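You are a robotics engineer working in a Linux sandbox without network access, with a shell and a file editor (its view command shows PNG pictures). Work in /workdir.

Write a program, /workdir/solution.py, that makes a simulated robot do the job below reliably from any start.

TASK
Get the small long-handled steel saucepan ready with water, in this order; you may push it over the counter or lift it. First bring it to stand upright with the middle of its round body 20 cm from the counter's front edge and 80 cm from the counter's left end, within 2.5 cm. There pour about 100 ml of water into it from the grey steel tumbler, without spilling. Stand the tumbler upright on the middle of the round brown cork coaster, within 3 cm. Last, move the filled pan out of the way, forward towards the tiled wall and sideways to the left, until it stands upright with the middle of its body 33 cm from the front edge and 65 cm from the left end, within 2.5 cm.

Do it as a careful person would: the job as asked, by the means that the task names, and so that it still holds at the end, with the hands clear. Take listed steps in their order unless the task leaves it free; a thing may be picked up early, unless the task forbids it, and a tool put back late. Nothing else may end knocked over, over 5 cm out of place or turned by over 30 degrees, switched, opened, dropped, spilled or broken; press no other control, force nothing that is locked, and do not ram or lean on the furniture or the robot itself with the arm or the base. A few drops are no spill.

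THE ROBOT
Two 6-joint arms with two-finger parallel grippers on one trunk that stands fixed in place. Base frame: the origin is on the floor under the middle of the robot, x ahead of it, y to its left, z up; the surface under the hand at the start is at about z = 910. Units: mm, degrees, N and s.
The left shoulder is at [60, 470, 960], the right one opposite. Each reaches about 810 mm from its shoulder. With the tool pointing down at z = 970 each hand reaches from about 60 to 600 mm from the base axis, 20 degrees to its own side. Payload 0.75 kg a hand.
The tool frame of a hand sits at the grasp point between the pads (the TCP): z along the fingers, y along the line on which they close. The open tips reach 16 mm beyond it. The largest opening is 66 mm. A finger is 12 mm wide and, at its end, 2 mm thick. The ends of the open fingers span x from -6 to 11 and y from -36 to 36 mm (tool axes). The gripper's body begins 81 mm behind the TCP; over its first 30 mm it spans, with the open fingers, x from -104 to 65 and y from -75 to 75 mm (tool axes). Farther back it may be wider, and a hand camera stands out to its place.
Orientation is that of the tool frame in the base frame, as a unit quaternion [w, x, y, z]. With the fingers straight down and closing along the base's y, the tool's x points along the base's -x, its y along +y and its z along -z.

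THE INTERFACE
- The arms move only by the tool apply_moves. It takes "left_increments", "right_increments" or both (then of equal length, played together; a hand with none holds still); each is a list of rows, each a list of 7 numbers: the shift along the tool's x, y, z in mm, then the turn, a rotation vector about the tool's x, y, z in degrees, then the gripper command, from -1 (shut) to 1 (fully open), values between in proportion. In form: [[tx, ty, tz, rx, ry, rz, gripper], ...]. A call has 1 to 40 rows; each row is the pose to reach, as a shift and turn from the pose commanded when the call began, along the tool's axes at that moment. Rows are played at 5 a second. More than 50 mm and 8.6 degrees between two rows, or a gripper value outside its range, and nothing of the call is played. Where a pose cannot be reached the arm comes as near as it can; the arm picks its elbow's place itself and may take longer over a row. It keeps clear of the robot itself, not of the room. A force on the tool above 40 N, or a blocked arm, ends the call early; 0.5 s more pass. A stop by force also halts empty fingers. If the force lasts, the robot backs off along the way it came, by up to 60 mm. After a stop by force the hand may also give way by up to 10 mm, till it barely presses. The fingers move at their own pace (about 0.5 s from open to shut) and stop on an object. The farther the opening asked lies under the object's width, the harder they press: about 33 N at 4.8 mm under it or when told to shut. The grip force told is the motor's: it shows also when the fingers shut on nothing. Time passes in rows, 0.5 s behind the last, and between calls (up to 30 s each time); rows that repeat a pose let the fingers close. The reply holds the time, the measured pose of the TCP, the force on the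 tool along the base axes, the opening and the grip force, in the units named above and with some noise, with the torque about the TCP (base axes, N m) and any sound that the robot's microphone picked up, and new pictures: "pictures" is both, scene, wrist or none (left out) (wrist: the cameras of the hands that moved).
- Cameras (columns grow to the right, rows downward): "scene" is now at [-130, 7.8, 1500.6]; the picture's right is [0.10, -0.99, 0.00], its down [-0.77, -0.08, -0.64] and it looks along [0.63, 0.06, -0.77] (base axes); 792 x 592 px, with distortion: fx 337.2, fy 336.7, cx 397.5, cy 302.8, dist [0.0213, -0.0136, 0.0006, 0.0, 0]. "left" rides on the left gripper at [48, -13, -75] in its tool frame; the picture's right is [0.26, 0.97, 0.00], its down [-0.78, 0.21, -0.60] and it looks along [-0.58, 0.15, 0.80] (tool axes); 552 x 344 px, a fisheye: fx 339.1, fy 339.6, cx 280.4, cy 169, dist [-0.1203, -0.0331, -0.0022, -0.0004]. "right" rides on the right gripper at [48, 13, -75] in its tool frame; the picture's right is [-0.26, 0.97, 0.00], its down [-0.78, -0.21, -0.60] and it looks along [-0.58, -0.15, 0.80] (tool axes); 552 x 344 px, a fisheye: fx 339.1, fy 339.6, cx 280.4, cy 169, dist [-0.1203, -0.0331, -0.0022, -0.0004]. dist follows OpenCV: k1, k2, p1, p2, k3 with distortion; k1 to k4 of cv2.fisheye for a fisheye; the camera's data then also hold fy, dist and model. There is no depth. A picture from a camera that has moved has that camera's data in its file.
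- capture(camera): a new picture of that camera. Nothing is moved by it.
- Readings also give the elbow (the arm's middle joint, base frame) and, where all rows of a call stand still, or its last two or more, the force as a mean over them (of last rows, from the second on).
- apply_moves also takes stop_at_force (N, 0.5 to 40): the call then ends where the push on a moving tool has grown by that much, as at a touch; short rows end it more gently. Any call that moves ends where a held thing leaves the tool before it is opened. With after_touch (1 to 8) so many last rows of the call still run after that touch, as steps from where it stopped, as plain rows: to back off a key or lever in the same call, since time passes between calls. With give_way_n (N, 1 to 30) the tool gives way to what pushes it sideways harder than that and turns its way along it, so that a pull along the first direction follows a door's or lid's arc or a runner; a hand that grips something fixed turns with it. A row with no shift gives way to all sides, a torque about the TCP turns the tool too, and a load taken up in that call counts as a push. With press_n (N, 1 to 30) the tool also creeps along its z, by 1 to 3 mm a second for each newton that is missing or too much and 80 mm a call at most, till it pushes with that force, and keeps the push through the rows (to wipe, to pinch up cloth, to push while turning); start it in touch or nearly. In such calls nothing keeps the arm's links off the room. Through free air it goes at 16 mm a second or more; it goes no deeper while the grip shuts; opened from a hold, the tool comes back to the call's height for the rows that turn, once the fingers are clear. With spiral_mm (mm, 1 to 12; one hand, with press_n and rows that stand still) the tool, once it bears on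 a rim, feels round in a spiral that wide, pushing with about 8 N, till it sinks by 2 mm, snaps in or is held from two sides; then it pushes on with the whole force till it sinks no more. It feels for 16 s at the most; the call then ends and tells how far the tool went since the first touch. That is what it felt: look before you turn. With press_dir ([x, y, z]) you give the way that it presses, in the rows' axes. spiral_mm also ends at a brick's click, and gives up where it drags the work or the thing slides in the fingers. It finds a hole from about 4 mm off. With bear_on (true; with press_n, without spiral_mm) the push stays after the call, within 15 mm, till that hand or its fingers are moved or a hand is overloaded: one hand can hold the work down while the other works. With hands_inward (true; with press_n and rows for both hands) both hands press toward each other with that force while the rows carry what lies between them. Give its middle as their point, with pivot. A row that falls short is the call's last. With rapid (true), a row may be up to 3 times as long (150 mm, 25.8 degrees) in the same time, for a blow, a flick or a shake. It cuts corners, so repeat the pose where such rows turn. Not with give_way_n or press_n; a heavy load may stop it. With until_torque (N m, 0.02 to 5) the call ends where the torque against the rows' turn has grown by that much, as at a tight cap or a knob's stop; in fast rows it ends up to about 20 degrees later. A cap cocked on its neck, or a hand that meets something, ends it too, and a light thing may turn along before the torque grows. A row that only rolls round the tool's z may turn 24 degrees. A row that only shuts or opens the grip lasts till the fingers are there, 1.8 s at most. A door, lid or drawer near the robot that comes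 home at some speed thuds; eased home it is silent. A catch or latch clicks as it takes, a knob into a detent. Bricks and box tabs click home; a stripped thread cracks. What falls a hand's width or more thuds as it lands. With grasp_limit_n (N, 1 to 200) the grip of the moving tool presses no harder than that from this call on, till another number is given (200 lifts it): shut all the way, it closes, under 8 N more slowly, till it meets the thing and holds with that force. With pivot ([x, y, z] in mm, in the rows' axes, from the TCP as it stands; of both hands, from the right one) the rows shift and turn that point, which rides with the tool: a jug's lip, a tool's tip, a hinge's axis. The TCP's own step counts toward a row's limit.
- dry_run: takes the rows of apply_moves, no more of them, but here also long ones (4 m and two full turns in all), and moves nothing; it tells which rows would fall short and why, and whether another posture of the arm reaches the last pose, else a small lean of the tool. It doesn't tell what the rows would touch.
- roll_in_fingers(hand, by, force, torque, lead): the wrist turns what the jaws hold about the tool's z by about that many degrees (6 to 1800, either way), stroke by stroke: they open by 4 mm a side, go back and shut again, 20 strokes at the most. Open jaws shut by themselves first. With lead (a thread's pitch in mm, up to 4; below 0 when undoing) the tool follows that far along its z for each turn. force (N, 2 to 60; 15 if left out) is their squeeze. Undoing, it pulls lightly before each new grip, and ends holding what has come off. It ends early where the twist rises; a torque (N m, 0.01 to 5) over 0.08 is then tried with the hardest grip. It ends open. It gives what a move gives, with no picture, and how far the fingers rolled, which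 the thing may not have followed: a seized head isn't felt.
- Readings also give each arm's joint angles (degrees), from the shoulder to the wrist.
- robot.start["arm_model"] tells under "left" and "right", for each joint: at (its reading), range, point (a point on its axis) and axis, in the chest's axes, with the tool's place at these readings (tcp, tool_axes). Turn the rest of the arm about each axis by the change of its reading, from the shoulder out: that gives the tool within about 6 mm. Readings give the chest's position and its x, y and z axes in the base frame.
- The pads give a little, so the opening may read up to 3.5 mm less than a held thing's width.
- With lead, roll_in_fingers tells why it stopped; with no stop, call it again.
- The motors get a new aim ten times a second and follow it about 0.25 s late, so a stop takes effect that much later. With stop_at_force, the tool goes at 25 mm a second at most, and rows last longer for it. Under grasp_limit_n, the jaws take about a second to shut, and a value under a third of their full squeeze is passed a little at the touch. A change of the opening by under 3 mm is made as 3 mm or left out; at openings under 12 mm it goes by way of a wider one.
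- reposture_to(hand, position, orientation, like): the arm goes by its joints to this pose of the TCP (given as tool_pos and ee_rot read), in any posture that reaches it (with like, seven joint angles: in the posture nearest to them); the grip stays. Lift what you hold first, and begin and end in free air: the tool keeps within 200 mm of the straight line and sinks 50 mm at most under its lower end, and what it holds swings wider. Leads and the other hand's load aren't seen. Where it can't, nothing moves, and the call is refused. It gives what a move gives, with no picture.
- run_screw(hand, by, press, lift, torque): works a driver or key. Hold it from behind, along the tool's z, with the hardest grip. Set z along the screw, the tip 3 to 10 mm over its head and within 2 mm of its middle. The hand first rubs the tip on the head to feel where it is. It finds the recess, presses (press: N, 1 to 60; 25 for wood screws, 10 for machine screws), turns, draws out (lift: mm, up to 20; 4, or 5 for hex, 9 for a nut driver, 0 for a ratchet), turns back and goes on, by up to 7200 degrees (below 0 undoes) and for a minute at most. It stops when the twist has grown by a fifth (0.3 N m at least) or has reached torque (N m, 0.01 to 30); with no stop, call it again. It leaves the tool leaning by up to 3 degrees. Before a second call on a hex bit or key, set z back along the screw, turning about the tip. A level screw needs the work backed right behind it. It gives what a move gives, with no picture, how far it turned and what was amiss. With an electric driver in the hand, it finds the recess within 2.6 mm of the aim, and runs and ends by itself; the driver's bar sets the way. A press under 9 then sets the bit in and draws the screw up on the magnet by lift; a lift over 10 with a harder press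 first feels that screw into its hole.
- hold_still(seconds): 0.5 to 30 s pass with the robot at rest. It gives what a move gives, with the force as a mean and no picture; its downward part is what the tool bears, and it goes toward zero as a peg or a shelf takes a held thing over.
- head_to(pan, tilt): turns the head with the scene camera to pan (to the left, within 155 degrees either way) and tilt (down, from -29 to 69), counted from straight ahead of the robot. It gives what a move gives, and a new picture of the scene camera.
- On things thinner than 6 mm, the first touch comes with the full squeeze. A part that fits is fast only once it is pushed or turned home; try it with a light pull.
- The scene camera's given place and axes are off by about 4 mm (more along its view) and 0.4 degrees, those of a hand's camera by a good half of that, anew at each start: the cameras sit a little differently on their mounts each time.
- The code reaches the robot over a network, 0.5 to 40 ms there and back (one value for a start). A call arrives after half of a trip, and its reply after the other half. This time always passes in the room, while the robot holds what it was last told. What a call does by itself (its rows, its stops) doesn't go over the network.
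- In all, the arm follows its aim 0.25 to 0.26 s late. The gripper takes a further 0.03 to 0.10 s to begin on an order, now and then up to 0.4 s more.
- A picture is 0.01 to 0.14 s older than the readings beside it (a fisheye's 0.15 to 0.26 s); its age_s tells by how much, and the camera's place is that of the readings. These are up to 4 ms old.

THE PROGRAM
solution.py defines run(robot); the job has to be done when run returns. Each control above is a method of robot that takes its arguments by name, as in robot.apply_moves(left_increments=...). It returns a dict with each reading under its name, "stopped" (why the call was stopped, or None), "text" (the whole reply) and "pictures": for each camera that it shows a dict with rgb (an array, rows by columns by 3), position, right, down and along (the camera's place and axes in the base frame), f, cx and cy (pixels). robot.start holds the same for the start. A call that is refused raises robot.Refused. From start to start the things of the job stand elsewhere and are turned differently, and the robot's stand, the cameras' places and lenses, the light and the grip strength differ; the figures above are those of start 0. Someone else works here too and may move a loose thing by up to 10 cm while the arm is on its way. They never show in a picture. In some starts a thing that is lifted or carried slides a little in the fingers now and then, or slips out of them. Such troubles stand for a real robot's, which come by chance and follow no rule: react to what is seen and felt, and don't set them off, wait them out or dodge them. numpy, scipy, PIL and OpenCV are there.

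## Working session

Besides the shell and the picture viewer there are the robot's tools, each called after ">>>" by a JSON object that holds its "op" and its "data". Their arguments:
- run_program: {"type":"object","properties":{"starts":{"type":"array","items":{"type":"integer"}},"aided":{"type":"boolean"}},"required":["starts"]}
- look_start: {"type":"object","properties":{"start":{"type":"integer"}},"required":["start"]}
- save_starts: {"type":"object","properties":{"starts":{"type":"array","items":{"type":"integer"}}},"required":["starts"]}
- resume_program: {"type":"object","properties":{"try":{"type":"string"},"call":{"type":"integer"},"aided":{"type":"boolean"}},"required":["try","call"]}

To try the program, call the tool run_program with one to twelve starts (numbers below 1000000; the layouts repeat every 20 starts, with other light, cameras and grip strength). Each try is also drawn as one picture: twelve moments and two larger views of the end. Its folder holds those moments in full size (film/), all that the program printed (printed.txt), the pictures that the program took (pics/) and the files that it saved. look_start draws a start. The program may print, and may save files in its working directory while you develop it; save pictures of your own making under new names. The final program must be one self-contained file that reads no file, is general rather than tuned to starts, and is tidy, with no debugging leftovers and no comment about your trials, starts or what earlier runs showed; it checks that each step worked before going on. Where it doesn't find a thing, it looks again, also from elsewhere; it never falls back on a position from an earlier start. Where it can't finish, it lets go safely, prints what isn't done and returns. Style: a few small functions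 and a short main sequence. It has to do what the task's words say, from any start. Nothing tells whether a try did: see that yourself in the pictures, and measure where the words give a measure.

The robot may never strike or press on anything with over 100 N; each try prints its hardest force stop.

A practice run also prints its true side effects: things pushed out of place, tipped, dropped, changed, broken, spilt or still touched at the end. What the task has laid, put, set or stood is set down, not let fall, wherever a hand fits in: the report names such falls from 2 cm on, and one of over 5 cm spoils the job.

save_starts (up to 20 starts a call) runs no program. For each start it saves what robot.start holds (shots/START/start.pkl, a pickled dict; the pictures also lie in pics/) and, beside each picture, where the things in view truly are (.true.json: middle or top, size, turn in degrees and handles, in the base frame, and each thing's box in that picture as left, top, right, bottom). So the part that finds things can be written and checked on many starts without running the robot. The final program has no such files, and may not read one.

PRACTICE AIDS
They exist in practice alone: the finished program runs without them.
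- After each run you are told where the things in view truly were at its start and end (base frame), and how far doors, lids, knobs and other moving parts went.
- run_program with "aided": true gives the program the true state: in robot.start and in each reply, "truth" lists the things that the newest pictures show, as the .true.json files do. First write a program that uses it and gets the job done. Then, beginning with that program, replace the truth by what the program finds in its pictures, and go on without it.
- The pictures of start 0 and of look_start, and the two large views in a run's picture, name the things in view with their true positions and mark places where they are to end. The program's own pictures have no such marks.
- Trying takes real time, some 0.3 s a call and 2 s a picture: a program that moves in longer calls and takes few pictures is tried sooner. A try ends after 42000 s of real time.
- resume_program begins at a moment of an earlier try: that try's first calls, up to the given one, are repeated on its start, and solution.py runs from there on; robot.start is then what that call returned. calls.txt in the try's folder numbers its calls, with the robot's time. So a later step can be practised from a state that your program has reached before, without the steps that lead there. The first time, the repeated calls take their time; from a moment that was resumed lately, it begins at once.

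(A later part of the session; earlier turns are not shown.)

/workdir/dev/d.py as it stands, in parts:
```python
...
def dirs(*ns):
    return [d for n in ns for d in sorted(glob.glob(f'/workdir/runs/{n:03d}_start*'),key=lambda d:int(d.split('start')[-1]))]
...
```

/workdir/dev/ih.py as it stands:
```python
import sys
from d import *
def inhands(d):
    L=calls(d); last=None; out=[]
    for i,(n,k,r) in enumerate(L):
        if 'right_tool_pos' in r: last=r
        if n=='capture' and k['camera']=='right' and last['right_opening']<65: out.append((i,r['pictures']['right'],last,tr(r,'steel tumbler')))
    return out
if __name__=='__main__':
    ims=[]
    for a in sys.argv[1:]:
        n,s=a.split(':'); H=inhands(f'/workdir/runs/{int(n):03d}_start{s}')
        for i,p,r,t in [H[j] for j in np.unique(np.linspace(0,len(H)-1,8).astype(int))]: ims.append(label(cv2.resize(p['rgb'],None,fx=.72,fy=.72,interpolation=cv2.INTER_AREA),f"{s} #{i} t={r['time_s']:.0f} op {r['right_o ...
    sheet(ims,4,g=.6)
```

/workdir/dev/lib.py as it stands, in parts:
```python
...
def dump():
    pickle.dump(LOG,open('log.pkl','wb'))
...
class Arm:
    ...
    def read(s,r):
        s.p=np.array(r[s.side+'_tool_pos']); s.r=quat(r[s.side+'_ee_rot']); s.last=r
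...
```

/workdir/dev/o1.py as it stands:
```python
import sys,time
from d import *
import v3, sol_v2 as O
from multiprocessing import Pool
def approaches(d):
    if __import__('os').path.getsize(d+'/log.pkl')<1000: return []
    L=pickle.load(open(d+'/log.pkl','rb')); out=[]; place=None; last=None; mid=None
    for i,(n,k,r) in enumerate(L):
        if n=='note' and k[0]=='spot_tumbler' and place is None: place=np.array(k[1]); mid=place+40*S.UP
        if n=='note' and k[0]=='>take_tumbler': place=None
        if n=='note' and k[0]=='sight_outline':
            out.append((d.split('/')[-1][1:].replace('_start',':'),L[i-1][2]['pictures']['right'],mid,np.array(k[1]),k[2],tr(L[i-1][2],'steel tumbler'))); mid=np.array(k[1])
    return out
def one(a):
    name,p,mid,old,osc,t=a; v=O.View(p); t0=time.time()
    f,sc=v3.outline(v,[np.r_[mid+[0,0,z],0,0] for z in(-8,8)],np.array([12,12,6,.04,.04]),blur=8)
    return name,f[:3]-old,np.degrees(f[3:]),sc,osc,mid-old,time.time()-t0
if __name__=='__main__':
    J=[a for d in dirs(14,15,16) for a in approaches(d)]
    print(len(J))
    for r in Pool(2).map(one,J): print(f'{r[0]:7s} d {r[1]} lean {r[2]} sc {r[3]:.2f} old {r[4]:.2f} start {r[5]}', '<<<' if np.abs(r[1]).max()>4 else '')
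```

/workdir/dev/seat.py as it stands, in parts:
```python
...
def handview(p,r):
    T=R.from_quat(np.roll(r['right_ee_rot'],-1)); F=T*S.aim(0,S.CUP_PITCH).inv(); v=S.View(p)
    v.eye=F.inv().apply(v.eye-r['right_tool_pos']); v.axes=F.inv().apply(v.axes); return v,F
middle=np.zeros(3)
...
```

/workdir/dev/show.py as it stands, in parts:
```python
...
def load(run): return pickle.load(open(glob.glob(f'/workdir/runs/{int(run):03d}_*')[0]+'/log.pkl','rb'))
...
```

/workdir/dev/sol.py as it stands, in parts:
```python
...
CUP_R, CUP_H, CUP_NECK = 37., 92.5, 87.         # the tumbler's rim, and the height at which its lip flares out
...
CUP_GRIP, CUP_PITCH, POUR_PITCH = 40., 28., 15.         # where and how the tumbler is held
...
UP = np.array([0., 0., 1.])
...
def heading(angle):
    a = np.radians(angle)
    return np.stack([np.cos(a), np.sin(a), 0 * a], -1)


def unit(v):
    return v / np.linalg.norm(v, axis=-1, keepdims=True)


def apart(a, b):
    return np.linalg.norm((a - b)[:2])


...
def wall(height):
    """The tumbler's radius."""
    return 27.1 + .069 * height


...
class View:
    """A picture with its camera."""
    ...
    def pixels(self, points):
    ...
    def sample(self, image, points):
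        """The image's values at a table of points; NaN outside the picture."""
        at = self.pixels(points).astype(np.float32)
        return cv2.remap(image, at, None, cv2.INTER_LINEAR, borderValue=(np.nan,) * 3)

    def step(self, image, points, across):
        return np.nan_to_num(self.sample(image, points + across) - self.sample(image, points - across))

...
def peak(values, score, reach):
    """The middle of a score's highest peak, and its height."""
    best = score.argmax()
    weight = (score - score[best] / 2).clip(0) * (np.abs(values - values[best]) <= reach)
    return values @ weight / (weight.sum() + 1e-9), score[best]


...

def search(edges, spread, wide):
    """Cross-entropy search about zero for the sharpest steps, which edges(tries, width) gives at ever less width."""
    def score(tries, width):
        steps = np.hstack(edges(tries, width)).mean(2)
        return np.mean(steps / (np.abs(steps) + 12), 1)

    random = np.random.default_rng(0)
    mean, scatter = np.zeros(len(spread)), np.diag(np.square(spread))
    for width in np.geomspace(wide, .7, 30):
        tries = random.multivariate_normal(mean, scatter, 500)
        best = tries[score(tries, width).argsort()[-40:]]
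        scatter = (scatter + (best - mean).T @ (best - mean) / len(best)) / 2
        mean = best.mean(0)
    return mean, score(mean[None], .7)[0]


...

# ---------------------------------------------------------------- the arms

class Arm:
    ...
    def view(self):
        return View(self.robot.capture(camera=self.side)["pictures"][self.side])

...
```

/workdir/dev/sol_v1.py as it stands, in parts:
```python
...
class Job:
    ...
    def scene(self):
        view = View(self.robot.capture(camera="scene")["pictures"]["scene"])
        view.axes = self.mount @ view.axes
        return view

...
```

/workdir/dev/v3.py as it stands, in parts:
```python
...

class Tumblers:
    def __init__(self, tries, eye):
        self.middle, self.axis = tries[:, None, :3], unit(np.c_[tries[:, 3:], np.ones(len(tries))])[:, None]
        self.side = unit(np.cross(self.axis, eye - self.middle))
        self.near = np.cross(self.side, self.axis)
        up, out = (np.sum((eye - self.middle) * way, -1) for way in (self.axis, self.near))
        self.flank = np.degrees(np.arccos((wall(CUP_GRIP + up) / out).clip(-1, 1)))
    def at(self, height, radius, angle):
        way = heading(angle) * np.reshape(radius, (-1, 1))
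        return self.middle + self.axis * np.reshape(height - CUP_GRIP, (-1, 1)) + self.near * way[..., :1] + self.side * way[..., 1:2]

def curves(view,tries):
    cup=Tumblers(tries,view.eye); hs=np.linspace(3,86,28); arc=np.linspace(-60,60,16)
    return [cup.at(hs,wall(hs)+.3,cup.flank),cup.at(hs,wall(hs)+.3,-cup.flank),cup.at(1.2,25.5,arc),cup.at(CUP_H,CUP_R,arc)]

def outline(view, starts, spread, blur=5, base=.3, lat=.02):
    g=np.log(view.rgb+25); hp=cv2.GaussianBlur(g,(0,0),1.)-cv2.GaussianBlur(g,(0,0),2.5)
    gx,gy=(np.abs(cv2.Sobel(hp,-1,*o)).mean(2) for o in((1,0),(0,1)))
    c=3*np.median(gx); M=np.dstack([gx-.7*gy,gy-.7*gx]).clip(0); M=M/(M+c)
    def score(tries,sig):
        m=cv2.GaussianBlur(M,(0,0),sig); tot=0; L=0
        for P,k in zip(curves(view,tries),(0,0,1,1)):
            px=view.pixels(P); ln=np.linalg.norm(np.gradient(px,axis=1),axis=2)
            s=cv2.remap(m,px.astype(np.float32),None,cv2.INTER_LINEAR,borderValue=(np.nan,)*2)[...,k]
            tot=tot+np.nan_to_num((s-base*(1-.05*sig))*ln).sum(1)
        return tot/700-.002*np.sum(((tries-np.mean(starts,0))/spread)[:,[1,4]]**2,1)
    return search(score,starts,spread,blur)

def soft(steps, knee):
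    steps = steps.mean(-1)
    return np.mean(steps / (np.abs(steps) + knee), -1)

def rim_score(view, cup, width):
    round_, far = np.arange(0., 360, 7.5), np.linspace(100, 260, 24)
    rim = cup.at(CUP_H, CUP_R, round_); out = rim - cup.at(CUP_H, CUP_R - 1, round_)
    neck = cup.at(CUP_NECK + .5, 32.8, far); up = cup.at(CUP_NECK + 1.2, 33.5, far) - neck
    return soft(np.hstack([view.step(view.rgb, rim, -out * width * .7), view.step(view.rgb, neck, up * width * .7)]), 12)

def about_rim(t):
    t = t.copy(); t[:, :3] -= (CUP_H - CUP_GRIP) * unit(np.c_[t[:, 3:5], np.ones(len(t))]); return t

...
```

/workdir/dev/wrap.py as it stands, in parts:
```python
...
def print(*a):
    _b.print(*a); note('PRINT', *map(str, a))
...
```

```bash
cd /workdir/dev; cat > seat4.py <<'E'
import sys
from d import *
from ih import inhands
from seat import handview
from multiprocessing import Pool
import v3
def one(a):
    name,(i,p,r,t),op0,rel0=a; v,F=handview(p,r); f,sc=v3.outline(v,[[-6,0,z,0,0] for z in(-38,-24,-8,10,26)],[8,1.5,4,.2,.012])
    ax=F.apply(S.unit(np.r_[f[3:],1])); tilt=np.degrees(np.arccos(ax[2]))
    rel=F.inv().apply(np.array(t['centre'])-r['right_tool_pos'])
    return dict(name=name,i=i,op=r['right_opening'],op0=op0,f=f,sc=sc,tilt=tilt,true=t['tilt'],rel=rel,rel0=rel0)
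if __name__=='__main__':
    J=[]
    for d in dirs(16):
        H=inhands(d); v,F=handview(*H[0][1:3]); rel0=F.inv().apply(np.array(H[0][3]['centre'])-H[0][2]['right_tool_pos'])
        J+=[(d.split('start')[-1],h,H[0][2]['right_opening'],rel0) for h in H]
    R=Pool(2).map(one,J); pickle.dump(R,open('/tmp/seats.pkl','wb'))
    for r in R: print(f"{r['name']:3s} {r['i']:3d} dop {r['op']-r['op0']:+.1f} fit {r['f'][:3]} {np.degrees(np.arctan(r['f'][3:]))} sc {r['sc']:.2f} t {r['tilt']:.0f}/{r['true']} drel {(r['rel']-r['rel0']).round()}")
E
python seat4.py
```

```text
28   17 dop +0.0 fit [-0.2 -1.2  2.5] [-0.   2.3] sc 0.21 t 2/0 drel [0. 0. 0.]
28   20 dop -0.3 fit [-0.3 -1.5  4.3] [-2.8  0.6] sc 0.26 t 3/5 drel [3. 6. 7.]
28   22 dop -0.6 fit [-0.6 -0.8  5.3] [-9.5 -0.1] sc 0.31 t 11/15 drel [4. 5. 8.]
28   42 dop -0.6 fit [ 0.1 -1.   3.7] [-9.7 -0.3] sc 0.31 t 10/13 drel [3. 4. 6.]
28   56 dop -0.7 fit [-1.8 -1.   2. ] [-22.   -0.2] sc 0.32 t 36/34 drel [-4.  7. -6.]
28   76 dop -0.8 fit [-0.8 -1.   1.7] [-22.1  -0.1] sc 0.33 t 22/25 drel [-1.  5.  5.]
28   92 dop -1.0 fit [-2.3 -1.   3.3] [-26.3   0.3] sc 0.33 t 26/29 drel [-2.  5.  6.]
28   97 dop -1.7 fit [-8.1 -1.3  7.6] [-31.1  -0.1] sc 0.40 t 30/31 drel [-7. 10.  7.]
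28  111 dop -2.1 fit [-8.7 -0.9  8.2] [-37.9   0.5] sc 0.39 t 38/39 drel [-10.   5.  11.]
28  129 dop -2.1 fit [-11.   -0.3   9.7] [-36.4  -0.3] sc 0.37 t 36/39 drel [-10.   5.  10.]
28  146 dop -2.1 fit [-11.   -0.2   9.5] [-36.7  -0.5] sc 0.40 t 37/39 drel [-11.   5.  10.]
28  162 dop -2.7 fit [-10.   -1.   10.9] [-36.5  -0.3] sc 0.38 t 36/38 drel [-12.   5.  13.]
28  179 dop -2.7 fit [-11.7  -0.6  12.3] [-35.6  -0.8] sc 0.38 t 36/39 drel [-12.   5.  13.]
28  195 dop -2.7 fit [-11.5  -1.   12.6] [-36.1  -0.2] sc 0.38 t 36/39 drel [-12.   5.  13.]
41   17 dop +0.0 fit [ 0.8 -0.6  2.9] [ 2.  -0.3] sc 0.26 t 2/0 drel [0. 0. 0.]
41   21 dop -1.5 fit [-1.9  0.2  8. ] [4.9 0.8] sc 0.40 t 4/4 drel [ 4. 12. -3.]
41   43 dop -1.5 fit [-1.7  0.4  8.2] [5.1 1. ] sc 0.38 t 5/6 drel [ 4. 12. -4.]
41   49 dop -2.3 fit [-4.6 -0.9 10. ] [6.  1.1] sc 0.40 t 8/10 drel [-9.  2. -6.]
41   61 dop -2.6 fit [-3.8 -0.3  9. ] [5.7 1.3] sc 0.36 t 18/18 drel [ -4.  -8. -14.]
41   70 dop -4.1 fit [-3.3  0.3 19.3] [4.1 0.2] sc 0.36 t 5/5 drel [ 3. 12.  8.]
41   74 dop -5.2 fit [-4.1 -0.7 26.9] [2.1 0.3] sc 0.32 t 2/3 drel [-3.  7. 18.]
62   16 dop +0.0 fit [-0.6 -2.4  2.2] [-0.5 -0.3] sc 0.30 t 1/0 drel [0. 0. 0.]
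62   18 dop +2.5 fit [-20.2  -1.8 -25.3] [23.9 -1.5] sc 0.30 t 25/25 drel [-21.   2. -32.]
62   45 dop +2.5 fit [-15.7  -0.5  -8. ] [20.   0.3] sc 0.17 t 19/23 drel [-20.   3. -32.]
62   59 dop +1.7 fit [-15.1  -0.6 -25.5] [13.1 -0.2] sc 0.23 t 68/68 drel [-15.  -5. -30.]
62   72 dop +1.5 fit [-14.3  -0.7 -25.1] [13.   0.6] sc 0.22 t 74/73 drel [-16.  -5. -30.]
62   83 dop +0.4 fit [ -8.8  -1.6 -16.2] [ 9.1 -0.3] sc 0.27 t 10/11 drel [-11.   3. -22.]
62   87 dop +0.0 fit [ -8.4  -2.3 -13.5] [ 8.2 -0.5] sc 0.31 t 8/8 drel [-10.   2. -19.]
62  103 dop -0.6 fit [-8.4 -2.1 -9.1] [ 9.3 -0.1] sc 0.31 t 5/6 drel [ -8.   3. -11.]
62  105 dop -1.9 fit [-7.1 -2.2  2.3] [ 9.1 -0.2] sc 0.37 t 5/7 drel [-7.  2. -2.]
62  109 dop -3.0 fit [-5.7 -2.4 10.1] [10.9 -0.1] sc 0.42 t 6/8 drel [-4.  2.  7.]
62  111 dop -4.0 fit [-5.  -2.3 15.1] [2.4 0.4] sc 0.36 t 4/5 drel [-7.  2.  8.]
62  129 dop -4.2 fit [-4.6 -2.3 17.1] [3.8 0. ] sc 0.40 t 3/4 drel [-5.  2. 12.]
83   16 dop +0.0 fit [-0.4  0.9  2.6] [ 0.9 -1.3] sc 0.36 t 2/0 drel [0. 0. 0.]
83   20 dop -1.0 fit [-3.2  1.4  3.8] [-0.1 -1.1] sc 0.35 t 3/3 drel [-2.  4. -2.]
83   44 dop -1.0 fit [-3.6  2.1  2.7] [-1.4 -0.8] sc 0.37 t 2/1 drel [-3.  4. -2.]
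83   50 dop -1.3 fit [-3.6  0.2  5.8] [-2.7 -1.3] sc 0.41 t 2/1 drel [-7. -0. -1.]
83   53 dop -1.9 fit [-5.   0.3  6.1] [-6.8 -1.3] sc 0.43 t 6/6 drel [-9.  1.  1.]
83   58 dop -2.2 fit [-5.7  1.2  5. ] [-11.8   1.4] sc 0.31 t 29/26 drel [-8. -4. -1.]
83   68 dop -2.8 fit [-7.7  0.5  6.3] [-10.8  -0.5] sc 0.42 t 13/13 drel [-12.   0.   3.]
83   82 dop -2.8 fit [-8.5  1.1  6.6] [-14.3   0.6] sc 0.32 t 30/27 drel [-10.  -3.   0.]
83   93 dop -2.8 fit [-7.8  1.1  6.5] [-11.1  -0.4] sc 0.38 t 10/10 drel [-11.   2.   3.]
147  16 dop +0.0 fit [-0.2 -0.2  2.3] [-0.3 -0.8] sc 0.23 t 1/0 drel [0. 0. 0.]
147  18 dop +4.8 fit [ -6.2   0.3 -31.4] [2.8 0.4] sc 0.36 t 5/10 drel [-12.  -6. -43.]
147  42 dop +4.8 fit [ -7.5   1.4 -31.8] [ 5.  -0.5] sc 0.28 t 4/7 drel [-14.  -3. -41.]
147  48 dop +2.8 fit [-10.7  -0.1 -10. ] [3.7 0. ] sc 0.27 t 5/10 drel [-18. -16. -37.]
147  57 dop +1.2 fit [-11.6   0.5 -19. ] [5.5 0.8] sc 0.27 t 17/19 drel [-19. -13. -26.]
147  61 dop +0.9 fit [-11.2   0.4 -19.8] [4.5 1. ] sc 0.24 t 65/67 drel [-16. -13. -22.]
147  77 dop +0.9 fit [-11.6   0.2 -19.3] [5.3 0.9] sc 0.21 t 71/74 drel [-16. -14. -22.]
147  90 dop +0.9 fit [-12.1   1.5 -11.1] [5.4 0.6] sc 0.28 t 6/8 drel [-17.  -2. -28.]
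147 108 dop -1.1 fit [-10.8   0.6  -6.3] [-0.7 -1.2] sc 0.32 t 3/0 drel [-15.   1. -11.]
147 112 dop -1.4 fit [-10.9   0.5  -7. ] [-0.  -1.2] sc 0.33 t 2/0 drel [-14.   2. -11.]
169  16 dop +0.0 fit [ 0.6  1.7 -0.3] [ 0.3 -1.1] sc 0.30 t 1/0 drel [0. 0. 0.]
169  18 dop +3.3 fit [ -6.7   1.7 -28.6] [ 6.2 -0. ] sc 0.41 t 8/9 drel [ -8.  -0. -32.]
169  42 dop +3.3 fit [-8.4  2.9 -8. ] [ 6.1 -0.2] sc 0.27 t 5/6 drel [ -8.   0. -32.]
169  56 dop +3.0 fit [ -6.3   0.9 -28.1] [4.5 0.9] sc 0.35 t 74/75 drel [ -8.  -5. -31.]
169  61 dop +2.4 fit [-10.5   1.  -26.5] [10.1 -1.1] sc 0.46 t 9/9 drel [-13.  -5. -28.]
169  72 dop +2.1 fit [-11.9   1.8 -25.3] [8.1 0.8] sc 0.38 t 18/18 drel [-12.  -4. -26.]
169  75 dop +1.5 fit [-14.4   1.5  -7. ] [7.5 0.1] sc 0.36 t 6/9 drel [-17.  -4. -24.]
169  91 dop +0.6 fit [-17.    3.2  -4.2] [13.1 -0.3] sc 0.36 t 13/14 drel [-17.   1. -24.]
169 107 dop -0.6 fit [-21.1   3.4  -4.8] [12.4 -0.4] sc 0.37 t 13/14 drel [-22.   1. -19.]
169 111 dop -1.8 fit [-22.8   1.7  -3.3] [ 9.7 -0.6] sc 0.39 t 11/11 drel [-26.  -3. -13.]
169 124 dop -2.1 fit [-24.9   2.6  -2.8] [ 8.6 -0.2] sc 0.35 t 9/10 drel [-24.   1. -14.]
169 127 dop -2.4 fit [-24.5   2.   -1. ] [ 9.1 -0.2] sc 0.35 t 9/10 drel [-25.  -0. -13.]
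169 140 dop -2.7 fit [-25.5   2.4  -3.6] [11.1 -0.1] sc 0.37 t 8/9 drel [-26.   0. -10.]
169 145 dop -6.3 fit [-26.1   2.3  11.3] [ 3.7 -0.7] sc 0.39 t 1/1 drel [-27.   1.  10.]
```

```bash
cd /workdir/dev; cat kin.py | head -40; python - <<'E'
import json,glob,numpy as np
for s in range(20):
    T=json.load(open(glob.glob(f'/workdir/shots/{s}/pics/*scene.true.json')[0])) if glob.glob(f'/workdir/shots/{s}/pics/*scene.true.json') else json.load(open(glob.glob(f'/workdir/shots/{s}/*scene.true.json')[0]))
    T=T if isinstance(T,list) else T.get('things',T)
    c=[t for t in T if t['name']=='granite counter'][0]['top']; f,l=c[0]-390,c[1]+950
    o=[]
    for t in T:
        p=t.get('centre') or t.get('top')
        if p and p[2]>905 and p[0]-f<480 and 400<l-p[1]<1400 and t['name']!='granite counter': o.append(f"{t['name'][:9]}({p[0]-f:.0f},{l-p[1]:.0f})")
    print(s,round(f),round(l),' '.join(o))
E
```

```text
import numpy as np
from scipy.spatial.transform import Rotation as Rot
from lib import aim,unit
L1,L2,L3=305.8,300.,200.
def ik(p,r,side='right'):
    S=np.array([60,470 if side=='left' else -470,960.])
    w=np.array(p)-r.apply([0,0,L3])-S
    az=np.arctan2(w[1],w[0]); h=np.hypot(w[0],w[1]); d=np.linalg.norm(w)
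    if d>L1+L2: return None
    el=np.arctan2(w[2],h)
    a2=np.arccos((d*d+L2*L2-L1*L1)/(2*d*L2)); a1=np.arccos((d*d+L1*L1-L2*L2)/(2*d*L1))
    fp=a2-el  # forearm pitch down
    F=Rot.from_euler('ZY',[az,np.pi/2+fp])
    e=(F.inv()*r).as_euler('ZYZ',degrees=True)
    return dict(d=round(d),az=round(np.degrees(az),1),sh=round(90-np.degrees(el+a1)-11.3,1),el=round(np.degrees(a1+a2)+11.3,1),fp=round(np.degrees(fp),1),w=e.round(1))
if __name__=='__main__':
    import warnings; warnings.simplefilter('ignore')
    from show import *
    for t,r in load(7)[5:18]:
        q=r['right_ee_rot']; print(t,r['right_joint angles'],ik(r['right_tool_pos'],Rot.from_quat([*q[1:],q[0]])))
    for psi in (0,-20,20):
      print('psi',psi)
      for h in (40,80,150):
        print(h,[ (D,k['d'],*map(int,k['w'][:2])) for D in range(290,770,60) if (k:=ik(np.array([60+D,-470,910+h]),aim(psi,28)))])
0 280 850 milk pan(164,647) steel tum(156,1010) coaster(315,885)
1 230 900 milk pan(141,698) steel tum(163,910) coaster(349,1066) teaspoon(375,1255)
2 230 800 milk pan(142,508) steel tum(128,1049) coaster(410,965) kitchen s(298,491) teaspoon(375,1255) kitchen s(380,430)
3 230 800 milk pan(133,640) steel tum(150,968) coaster(393,989) kitchen s(298,491)
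4 230 900 milk pan(101,670) steel tum(179,1077) coaster(434,1021) teaspoon(375,1255)
5 280 850 milk pan(270,680) steel tum(206,1119) coaster(436,961)
6 280 750 milk pan(150,556) steel tum(107,997) coaster(436,1008) kitchen s(298,491)
7 280 950 milk pan(152,585) steel tum(225,1110) coaster(354,1080) kitchen s(298,491)
8 230 800 milk pan(159,580) steel tum(228,872) coaster(335,1040) kitchen s(298,491) teaspoon(375,1255) kitchen s(380,430)
9 230 700 milk pan(117,519) steel tum(207,1035) coaster(388,925) kitchen s(298,491)
10 280 750 milk pan(65,537) steel tum(215,1100) coaster(225,987) kitchen s(298,491)
11 230 700 milk pan(78,511) steel tum(174,1065) coaster(409,932) kitchen s(298,491)
12 230 800 milk pan(69,545) steel tum(260,1039) coaster(405,1044) kitchen s(298,491)
13 330 700 milk pan(110,605) steel tum(96,909) coaster(430,934)
14 230 700 milk pan(155,558) steel tum(215,951) coaster(406,948) kitchen s(298,491)
15 230 850 milk pan(178,543) steel tum(86,950) coaster(343,870) kitchen s(298,491) teaspoon(375,1255)
16 230 700 milk pan(78,533) steel tum(176,925) coaster(382,1089) kitchen s(298,491)
17 230 950 milk pan(128,697) steel tum(122,942) coaster(422,1050) kitchen s(298,491) teaspoon(375,1255)
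18 280 950 milk pan(144,503) steel tum(287,1086) coaster(275,944)
19 330 700 milk pan(120,538) steel tum(179,977) coaster(375,991)
```

```bash
cd /workdir/dev; python - <<'E'
s=open('sol.py').read()
a=s.index('def search('); b=s.index('# ---------------------------------------------------------------- the arms')
s=s[:a]+'''class Tumblers:
    """Tries at the tumbler's pose: each is the point of its axis at a height, and the axis' two slopes."""

    def __init__(self, tries, height, eye):
        self.axis = unit(np.c_[tries[:, 3:], np.ones(len(tries))])[:, None]
        self.foot = tries[:, None, :3] - height * self.axis
        self.side = unit(np.cross(self.axis, eye - self.foot))
        self.near = np.cross(self.side, self.axis)
        up, out = (np.sum((eye - self.foot) * way, -1) for way in (self.axis, self.near))
        self.flank = np.degrees(np.arccos((wall(up) / out).clip(-1, 1)))

    def at(self, height, radius, angle):
        """Points on each try; the angle counts from the eye's side."""
        out = heading(angle) * np.expand_dims(radius, -1)
        return self.foot + self.axis * np.expand_dims(height, -1) + self.near * out[..., :1] + self.side * out[..., 1:2]


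def search(score, middle, shifts, spread):
    """Cross-entropy search for the tumbler's pose from several starts, with ever less blur."""
    random, ends = np.random.default_rng(0), []
    for shift in shifts:
        mean, scatter = np.r_[middle + shift, 0, 0], np.diag(np.square(spread))
        for count, blur in zip([1500] + 19 * [400], np.geomspace(7, 1, 20)):
            tries = random.multivariate_normal(mean, scatter, count)
            best = tries[score(tries, blur).argsort()[-30:]]
            scatter = (scatter + (best - mean).T @ (best - mean) / len(best)) / 2
            mean = best.mean(0)
        ends.append(mean)
    scores = score(np.array(ends), 1)
    return ends[scores.argmax()], scores.max()


def sight_outline(view, middle, spread):
    """The tumbler's pose, seen from the side: its flanks, foot and rim are sharp, what it mirrors is blurred."""
    light = np.log(view.rgb + 25)
    fine = cv2.GaussianBlur(light, (0, 0), 1) - cv2.GaussianBlur(light, (0, 0), 2.5)
    across, along = (np.abs(cv2.Sobel(fine, -1, *order)).mean(2) for order in ((1, 0), (0, 1)))
    edges = np.dstack([across - .7 * along, along - .7 * across]).clip(0)
    edges /= edges + 3 * np.median(across)
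    heights, arc = np.linspace(3, 86, 28), np.linspace(-60, 60, 16)

    def score(tries, blur):
        cups, sharp = Tumblers(tries, CUP_GRIP, view.eye), cv2.GaussianBlur(edges, (0, 0), blur) - .3 + .015 * blur
        lines = [(cups.at(heights, wall(heights) + .3, side * cups.flank), 0) for side in (1, -1)]
        lines += [(cups.at(1.2, 25.5, arc), 1), (cups.at(CUP_H, CUP_R, arc), 1)]
        total = -1.4 * ((tries[:, 1] - middle[1]) / spread[1]) ** 2 - 1.4 * (tries[:, 4] / spread[4]) ** 2
        for points, kind in lines:
            length = np.linalg.norm(np.gradient(view.pixels(points), axis=1), axis=2)
            total += np.nansum(view.sample(sharp[..., kind], points) * length, 1)
        return total

    fit, best = search(score, middle, (-8 * UP, 0 * UP, 8 * UP), spread)
    return fit, best / 90


def sight_level(view, middle, highest):
    """The water's level, seen from above: the bright lip gives the pose, and the far wall is lighter under water."""
    def score(tries, blur):
        cups, ring, far = Tumblers(tries, CUP_H, view.eye), np.arange(0., 360, 7.5), np.linspace(100, 260, 24)
        rim, neck = cups.at(CUP_H, CUP_R, ring), cups.at(CUP_NECK + .5, 32.8, far)
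        lighter = cups.at(CUP_H, CUP_R - .7, ring) - rim, cups.at(CUP_NECK + 1, 33.3, far) - neck
        steps = view.step(view.rgb, np.hstack([rim, neck]), blur * np.hstack(lighter)).mean(2)
        return np.mean(steps / (np.abs(steps) + 12), 1)

    fit, best = search(score, middle + (CUP_H - CUP_GRIP) * UP, 13 * heading(np.arange(45, 360, 90)), (9, 9, 10, .08, .08))
    heights = np.arange(3., highest + 2, .25)[:, None]
    lines = Tumblers(fit[None], CUP_H, view.eye).at(heights, wall(heights) - .3, np.arange(160., 206, 1.5))
    dark = np.percentile(np.nan_to_num(view.sample(view.rgb, lines)).mean(2), 25, axis=1) + 1
    level, contrast = peak(heights[8:-8, 0], np.log(dark[:-16] / dark[16:]), 3)
    return level, min(best / .68, contrast / .2)


'''+s[b:]
open('sol.py','w').write(s)
E
cat > o2.py <<'E'
import sys,time
from d import *
from o1 import approaches
from ih import inhands
from seat import handview
from multiprocessing import Pool
def one(a):
    name,p,mid,old,osc,t=a; v=S.View(p); t0=time.time()
    f,sc=S.sight_outline(v,mid,(12,12,6,.04,.04)); dt=time.time()-t0
    side=np.cross(S.unit((old-v.eye)*[1,1,0]),S.UP)
    n=[S.sight_outline(v,old+k*side,(12,12,6,.04,.04)) for k in(-70,70)]
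    return name,f[:3]-old,sc,[(int(S.apart(x[0][:3],old)),round(float(x[1]),2)) for x in n],dt
def two(a):
    name,(i,p,r,t),op0=a; v,F=handview(p,r); risen=(op0-r['right_opening'])/.17
    f,sc=S.sight_outline(v,np.array([-4,0,risen-4]),(8,1.5,4,.2,.012))
    return name,i,f,risen+.8*f[0],sc
if __name__=='__main__':
    J=[a for d in dirs(14,15) for a in approaches(d)]
    for r in Pool(2).map(one,J[::3]+J[8:9]): print(f'{r[0]:7s} d {r[1]} sc {r[2]:.2f} null {r[3]} {r[4]:.1f}s', '<<<' if np.abs(r[1]).max()>4 else '')
    J=[]
    for d in dirs(16):
        H=inhands(d); J+=[(d.split('start')[-1],h,H[0][2]['right_opening']) for h in H]
    O=pickle.load(open('/tmp/seats.pkl','rb'))
    R=Pool(2).map(two,J); print('min',min(r[4] for r in R))
    for r,o in zip(R,O):
        if np.abs(r[2][:3]-o['f'][:3]).max()>3 or abs(r[2][3]-o['f'][3])>.04 or abs(r[3]-r[2][2])>6: print(r[0],r[1],r[2][:3],f"lean {np.degrees(np.arctan(r[2][3])):.0f} zop {r[3]:.0f} sc {r[4]:.2f} | old",o['f'][:3],round(np.degrees(np.arctan(o['f'][3]))),o['true'],(o['rel']-o['rel0']).round())
E
python o2.py
```

```text
14:1    d [-0.4 -0.   0.4] sc 1.76 null [(70, 0.37), (64, 0.3)] 0.6s 
14:3    d [0.6 0.6 0.1] sc 2.82 null [(77, 1.22), (82, 1.39)] 0.6s 
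14:7    d [0.9 0.8 0.9] sc 2.27 null [(187, 0.36), (77, 0.48)] 0.6s 
14:10   d [ 0.8  0.4 -0. ] sc 1.96 null [(83, 0.3), (118, 0.7)] 0.5s 
14:13   d [0.7 0.6 0.4] sc 2.08 null [(78, 0.33), (102, 0.87)] 0.5s 
14:14   d [0.6 0.8 0.4] sc 2.98 null [(78, 1.42), (62, 1.64)] 0.5s 
15:25   d [0.8 0.4 0.1] sc 1.80 null [(69, 0.19), (92, 0.74)] 0.6s 
15:28   d [0.5 0.5 0.5] sc 1.93 null [(89, 0.55), (78, 0.5)] 0.6s 
15:38   d [-0.2 -0.   1.2] sc 1.83 null [(83, 0.48), (115, 0.45)] 0.5s 
15:41   d [0.2 0.2 0.3] sc 2.60 null [(78, 1.07), (64, 1.18)] 0.5s 
15:83   d [0.5 0.7 0.6] sc 2.00 null [(79, 0.7), (93, 0.61)] 0.6s 
15:104  d [0.5 0.4 0.4] sc 1.94 null [(80, 1.19), (63, 0.53)] 0.6s 
15:147  d [0.9 0.6 0.8] sc 2.10 null [(186, 0.34), (72, 0.63)] 0.5s 
15:169  d [0.6 0.4 0.5] sc 2.90 null [(75, 0.96), (62, 1.11)] 0.5s 
14:10   d [-9.4 -2.8 -4.5] sc 1.29 null [(72, 0.03), (92, 0.64)] 0.6s <<<
min 1.1161237396857822
28 17 [-10.6  -0.9   5.5] lean -22 zop -8 sc 1.41 | old [-0.2 -1.2  2.5] 0 0 [0. 0. 0.]
28 20 [-7.2 -0.7  5.2] lean -22 zop -4 sc 1.32 | old [-0.3 -1.5  4.3] -3 5 [3. 6. 7.]
41 17 [-6.6  0.1  5.2] lean -19 zop -5 sc 1.16 | old [ 0.8 -0.6  2.9] 2 0 [0. 0. 0.]
62 45 [-36.7  -1.9  -9.4] lean 20 zop -44 sc 1.19 | old [-15.7  -0.5  -8. ] 20 23 [-20.   3. -32.]
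62 59 [-14.1  -0.1  -7.4] lean 13 zop -21 sc 1.64 | old [-15.1  -0.6 -25.5] 13 68 [-15.  -5. -30.]
62 72 [-13.7  -0.1  -7.8] lean 10 zop -20 sc 1.51 | old [-14.3  -0.7 -25.1] 13 73 [-16.  -5. -30.]
62 83 [-10.1  -0.9  -1.8] lean 5 zop -10 sc 1.78 | old [ -8.8  -1.6 -16.2] 9 11 [-11.   3. -22.]
62 87 [ -8.4  -2.3 -13.5] lean 8 zop -7 sc 2.42 | old [ -8.4  -2.3 -13.5] 8 8 [-10.   2. -19.]
147 16 [-5.9  1.3  2.1] lean -19 zop -5 sc 1.12 | old [-0.2 -0.2  2.3] 0 0 [0. 0. 0.]
147 48 [-10.7  -0.1 -10. ] lean 4 zop -25 sc 2.13 | old [-10.7  -0.1 -10. ] 4 10 [-18. -16. -37.]
147 61 [-13.2   1.2  -3.8] lean 1 zop -16 sc 1.72 | old [-11.2   0.4 -19.8] 4 67 [-16. -13. -22.]
147 77 [-12.9   0.9  -4.1] lean 5 zop -16 sc 1.55 | old [-11.6   0.2 -19.3] 5 74 [-16. -14. -22.]
147 112 [-10.8   0.5  -7. ] lean -0 zop -0 sc 2.55 | old [-10.9   0.5  -7. ] 0 0 [-14.   2. -11.]
169 42 [ -6.7   2.3 -28.4] lean 6 zop -25 sc 2.80 | old [-8.4  2.9 -8. ] 6 6 [ -8.   0. -32.]
169 75 [-14.4   1.5  -7. ] lean 8 zop -20 sc 2.80 | old [-14.4   1.5  -7. ] 7 9 [-17.  -4. -24.]
169 91 [-17.    3.2  -4.2] lean 13 zop -17 sc 2.76 | old [-17.    3.2  -4.2] 13 14 [-17.   1. -24.]
169 107 [-21.1   3.4  -4.8] lean 12 zop -13 sc 2.84 | old [-21.1   3.4  -4.8] 12 14 [-22.   1. -19.]
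```

```bash
cd /workdir/dev; python - <<'E'
s=open('sol.py').read()
a=s.index('def search('); b=s.index('def sight_outline(')
s=s[:a]+'''def search(score, guess, spread, blur):
    """Cross-entropy search from several starts about a guess, with ever less blur; gives the best try and its score."""
    random, ends = np.random.default_rng(0), []
    for start in [np.zeros(5), *np.eye(5)[[0, 2, 3]], *-np.eye(5)[[0, 2, 3]]]:
        mean, scatter = guess + 1.3 * start * spread, np.diag(np.square(spread)) / 2
        for count, width in zip([1500] + 17 * [300], np.geomspace(blur, 1, 18)):
            tries = random.multivariate_normal(mean, scatter, count)
            best = tries[score(tries, width).argsort()[-25:]]
            scatter = (scatter + (best - mean).T @ (best - mean) / len(best)) / 2
            mean = best.mean(0)
        ends.append(mean)
    scores = score(np.array(ends), 1)
    return ends[scores.argmax()], scores.max()


'''+s[b:]
s=s.replace('def sight_outline(view, middle, spread):','def sight_outline(view, guess, spread):')
s=s.replace("        total = -1.4 * ((tries[:, 1] - middle[1]) / spread[1]) ** 2 - 1.4 * (tries[:, 4] / spread[4]) ** 2\n","        total = -2 * np.sum(((tries - guess) / spread) ** 2, 1)\n")
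s=s.replace("search(score, middle, (-8 * UP, 0 * UP, 8 * UP), spread)\n    return fit, best / 90","search(score, guess, spread, 5)\n    return fit, best / 100")
s=s.replace("search(score, middle + (CUP_H - CUP_GRIP) * UP, 13 * heading(np.arange(45, 360, 90)), (9, 9, 10, .08, .08))","search(score, np.r_[middle + (CUP_H - CUP_GRIP) * UP, 0, 0], (12, 14, 10, .08, .1), 7)")
open('sol.py','w').write(s)
s=open('o2.py').read()
s=s.replace("S.sight_outline(v,mid,(12,12,6,.04,.04))","S.sight_outline(v,np.r_[mid,0,0],(14,14,9,.04,.04))").replace("S.sight_outline(v,old+k*side,(12,12,6,.04,.04)) for k in(-70,70)","S.sight_outline(v,np.r_[old+k*side,0,0],(14,14,9,.04,.04)) for k in(70,)")
s=s.replace("np.array([-4,0,risen-4]),(8,1.5,4,.2,.012)","np.array([-4,0,risen-4,0,0]),(9,1.5,7,.2,.012)").replace('J[::3]+J[8:9]','J')
s=s.replace("print(f'{r[0]:7s} d","(np.abs(r[1]).max()>2 or r[2]<1.6 or r[3][0][1]>1) and print(f'{r[0]:7s} d")
open('o2.py','w').write(s)
E
python o2.py
```

```text
14:1    d [-0.3 -0.   0.5] sc 1.52 null [(90, -0.12)] 1.1s 
14:10   d [-9.7 -2.9 -4.4] sc 1.08 null [(85, 0.27)] 1.0s <<<
15:25   d [0.8 0.4 0.2] sc 1.59 null [(94, 0.28)] 1.0s 
15:28   d [0.8 0.9 0.6] sc 1.55 null [(64, 0.17)] 1.2s 
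15:38   d [0.1 0.3 0.8] sc 1.58 null [(76, -0.1)] 1.1s 
15:104  d [3.  1.7 1.2] sc 1.52 null [(61, -0.08)] 1.1s 
min 0.9887956861210797
41 74 [-3.2 -0.7 25.8] lean 4 zop 28 sc 2.30 | old [-4.1 -0.7 26.9] 2 3 [-3.  7. 18.]
62 18 [-16.9  -1.7  -9.5] lean 18 zop -28 sc 0.99 | old [-20.2  -1.8 -25.3] 24 25 [-21.   2. -32.]
62 45 [-16.1  -0.9 -12.4] lean 22 zop -28 sc 1.11 | old [-15.7  -0.5  -8. ] 20 23 [-20.   3. -32.]
62 59 [-14.4  -0.2 -10.3] lean 12 zop -22 sc 1.36 | old [-15.1  -0.6 -25.5] 13 68 [-15.  -5. -30.]
62 72 [-13.7  -0.1  -7.8] lean 10 zop -20 sc 1.30 | old [-14.3  -0.7 -25.1] 13 73 [-16.  -5. -30.]
62 83 [-10.   -0.9  -2.3] lean 4 zop -10 sc 1.58 | old [ -8.8  -1.6 -16.2] 9 11 [-11.   3. -22.]
62 87 [ -8.4  -2.3 -13.5] lean 8 zop -7 sc 2.11 | old [ -8.4  -2.3 -13.5] 8 8 [-10.   2. -19.]
83 58 [-6.3  1.2  5.9] lean -8 zop 8 sc 2.21 | old [-5.7  1.2  5. ] -12 26 [-8. -4. -1.]
147 48 [-10.7  -0.1 -10. ] lean 4 zop -25 sc 1.84 | old [-10.7  -0.1 -10. ] 4 10 [-18. -16. -37.]
147 61 [-13.2   1.2  -3.8] lean 1 zop -16 sc 1.50 | old [-11.2   0.4 -19.8] 4 67 [-16. -13. -22.]
147 77 [-12.9   0.9  -4.1] lean 5 zop -16 sc 1.34 | old [-11.6   0.2 -19.3] 5 74 [-16. -14. -22.]
147 108 [-11.5   0.6  -3. ] lean -1 zop -3 sc 2.23 | old [-10.8   0.6  -6.3] -1 0 [-15.   1. -11.]
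147 112 [-11.4   0.5  -3.8] lean -0 zop -1 sc 2.20 | old [-10.9   0.5  -7. ] 0 0 [-14.   2. -11.]
169 42 [ -6.7   2.3 -28.3] lean 6 zop -25 sc 2.49 | old [-8.4  2.9 -8. ] 6 6 [ -8.   0. -32.]
169 75 [-14.4   1.5  -7. ] lean 8 zop -20 sc 2.47 | old [-14.4   1.5  -7. ] 7 9 [-17.  -4. -24.]
169 91 [-17.    3.2  -4.2] lean 13 zop -17 sc 2.38 | old [-17.    3.2  -4.2] 13 14 [-17.   1. -24.]
169 107 [-21.1   3.4  -4.8] lean 13 zop -13 sc 2.42 | old [-21.1   3.4  -4.8] 12 14 [-22.   1. -19.]
169 140 [-25.3   2.5  -0.1] lean 11 zop -4 sc 2.28 | old [-25.5   2.4  -3.6] 11 9 [-26.   0. -10.]
```

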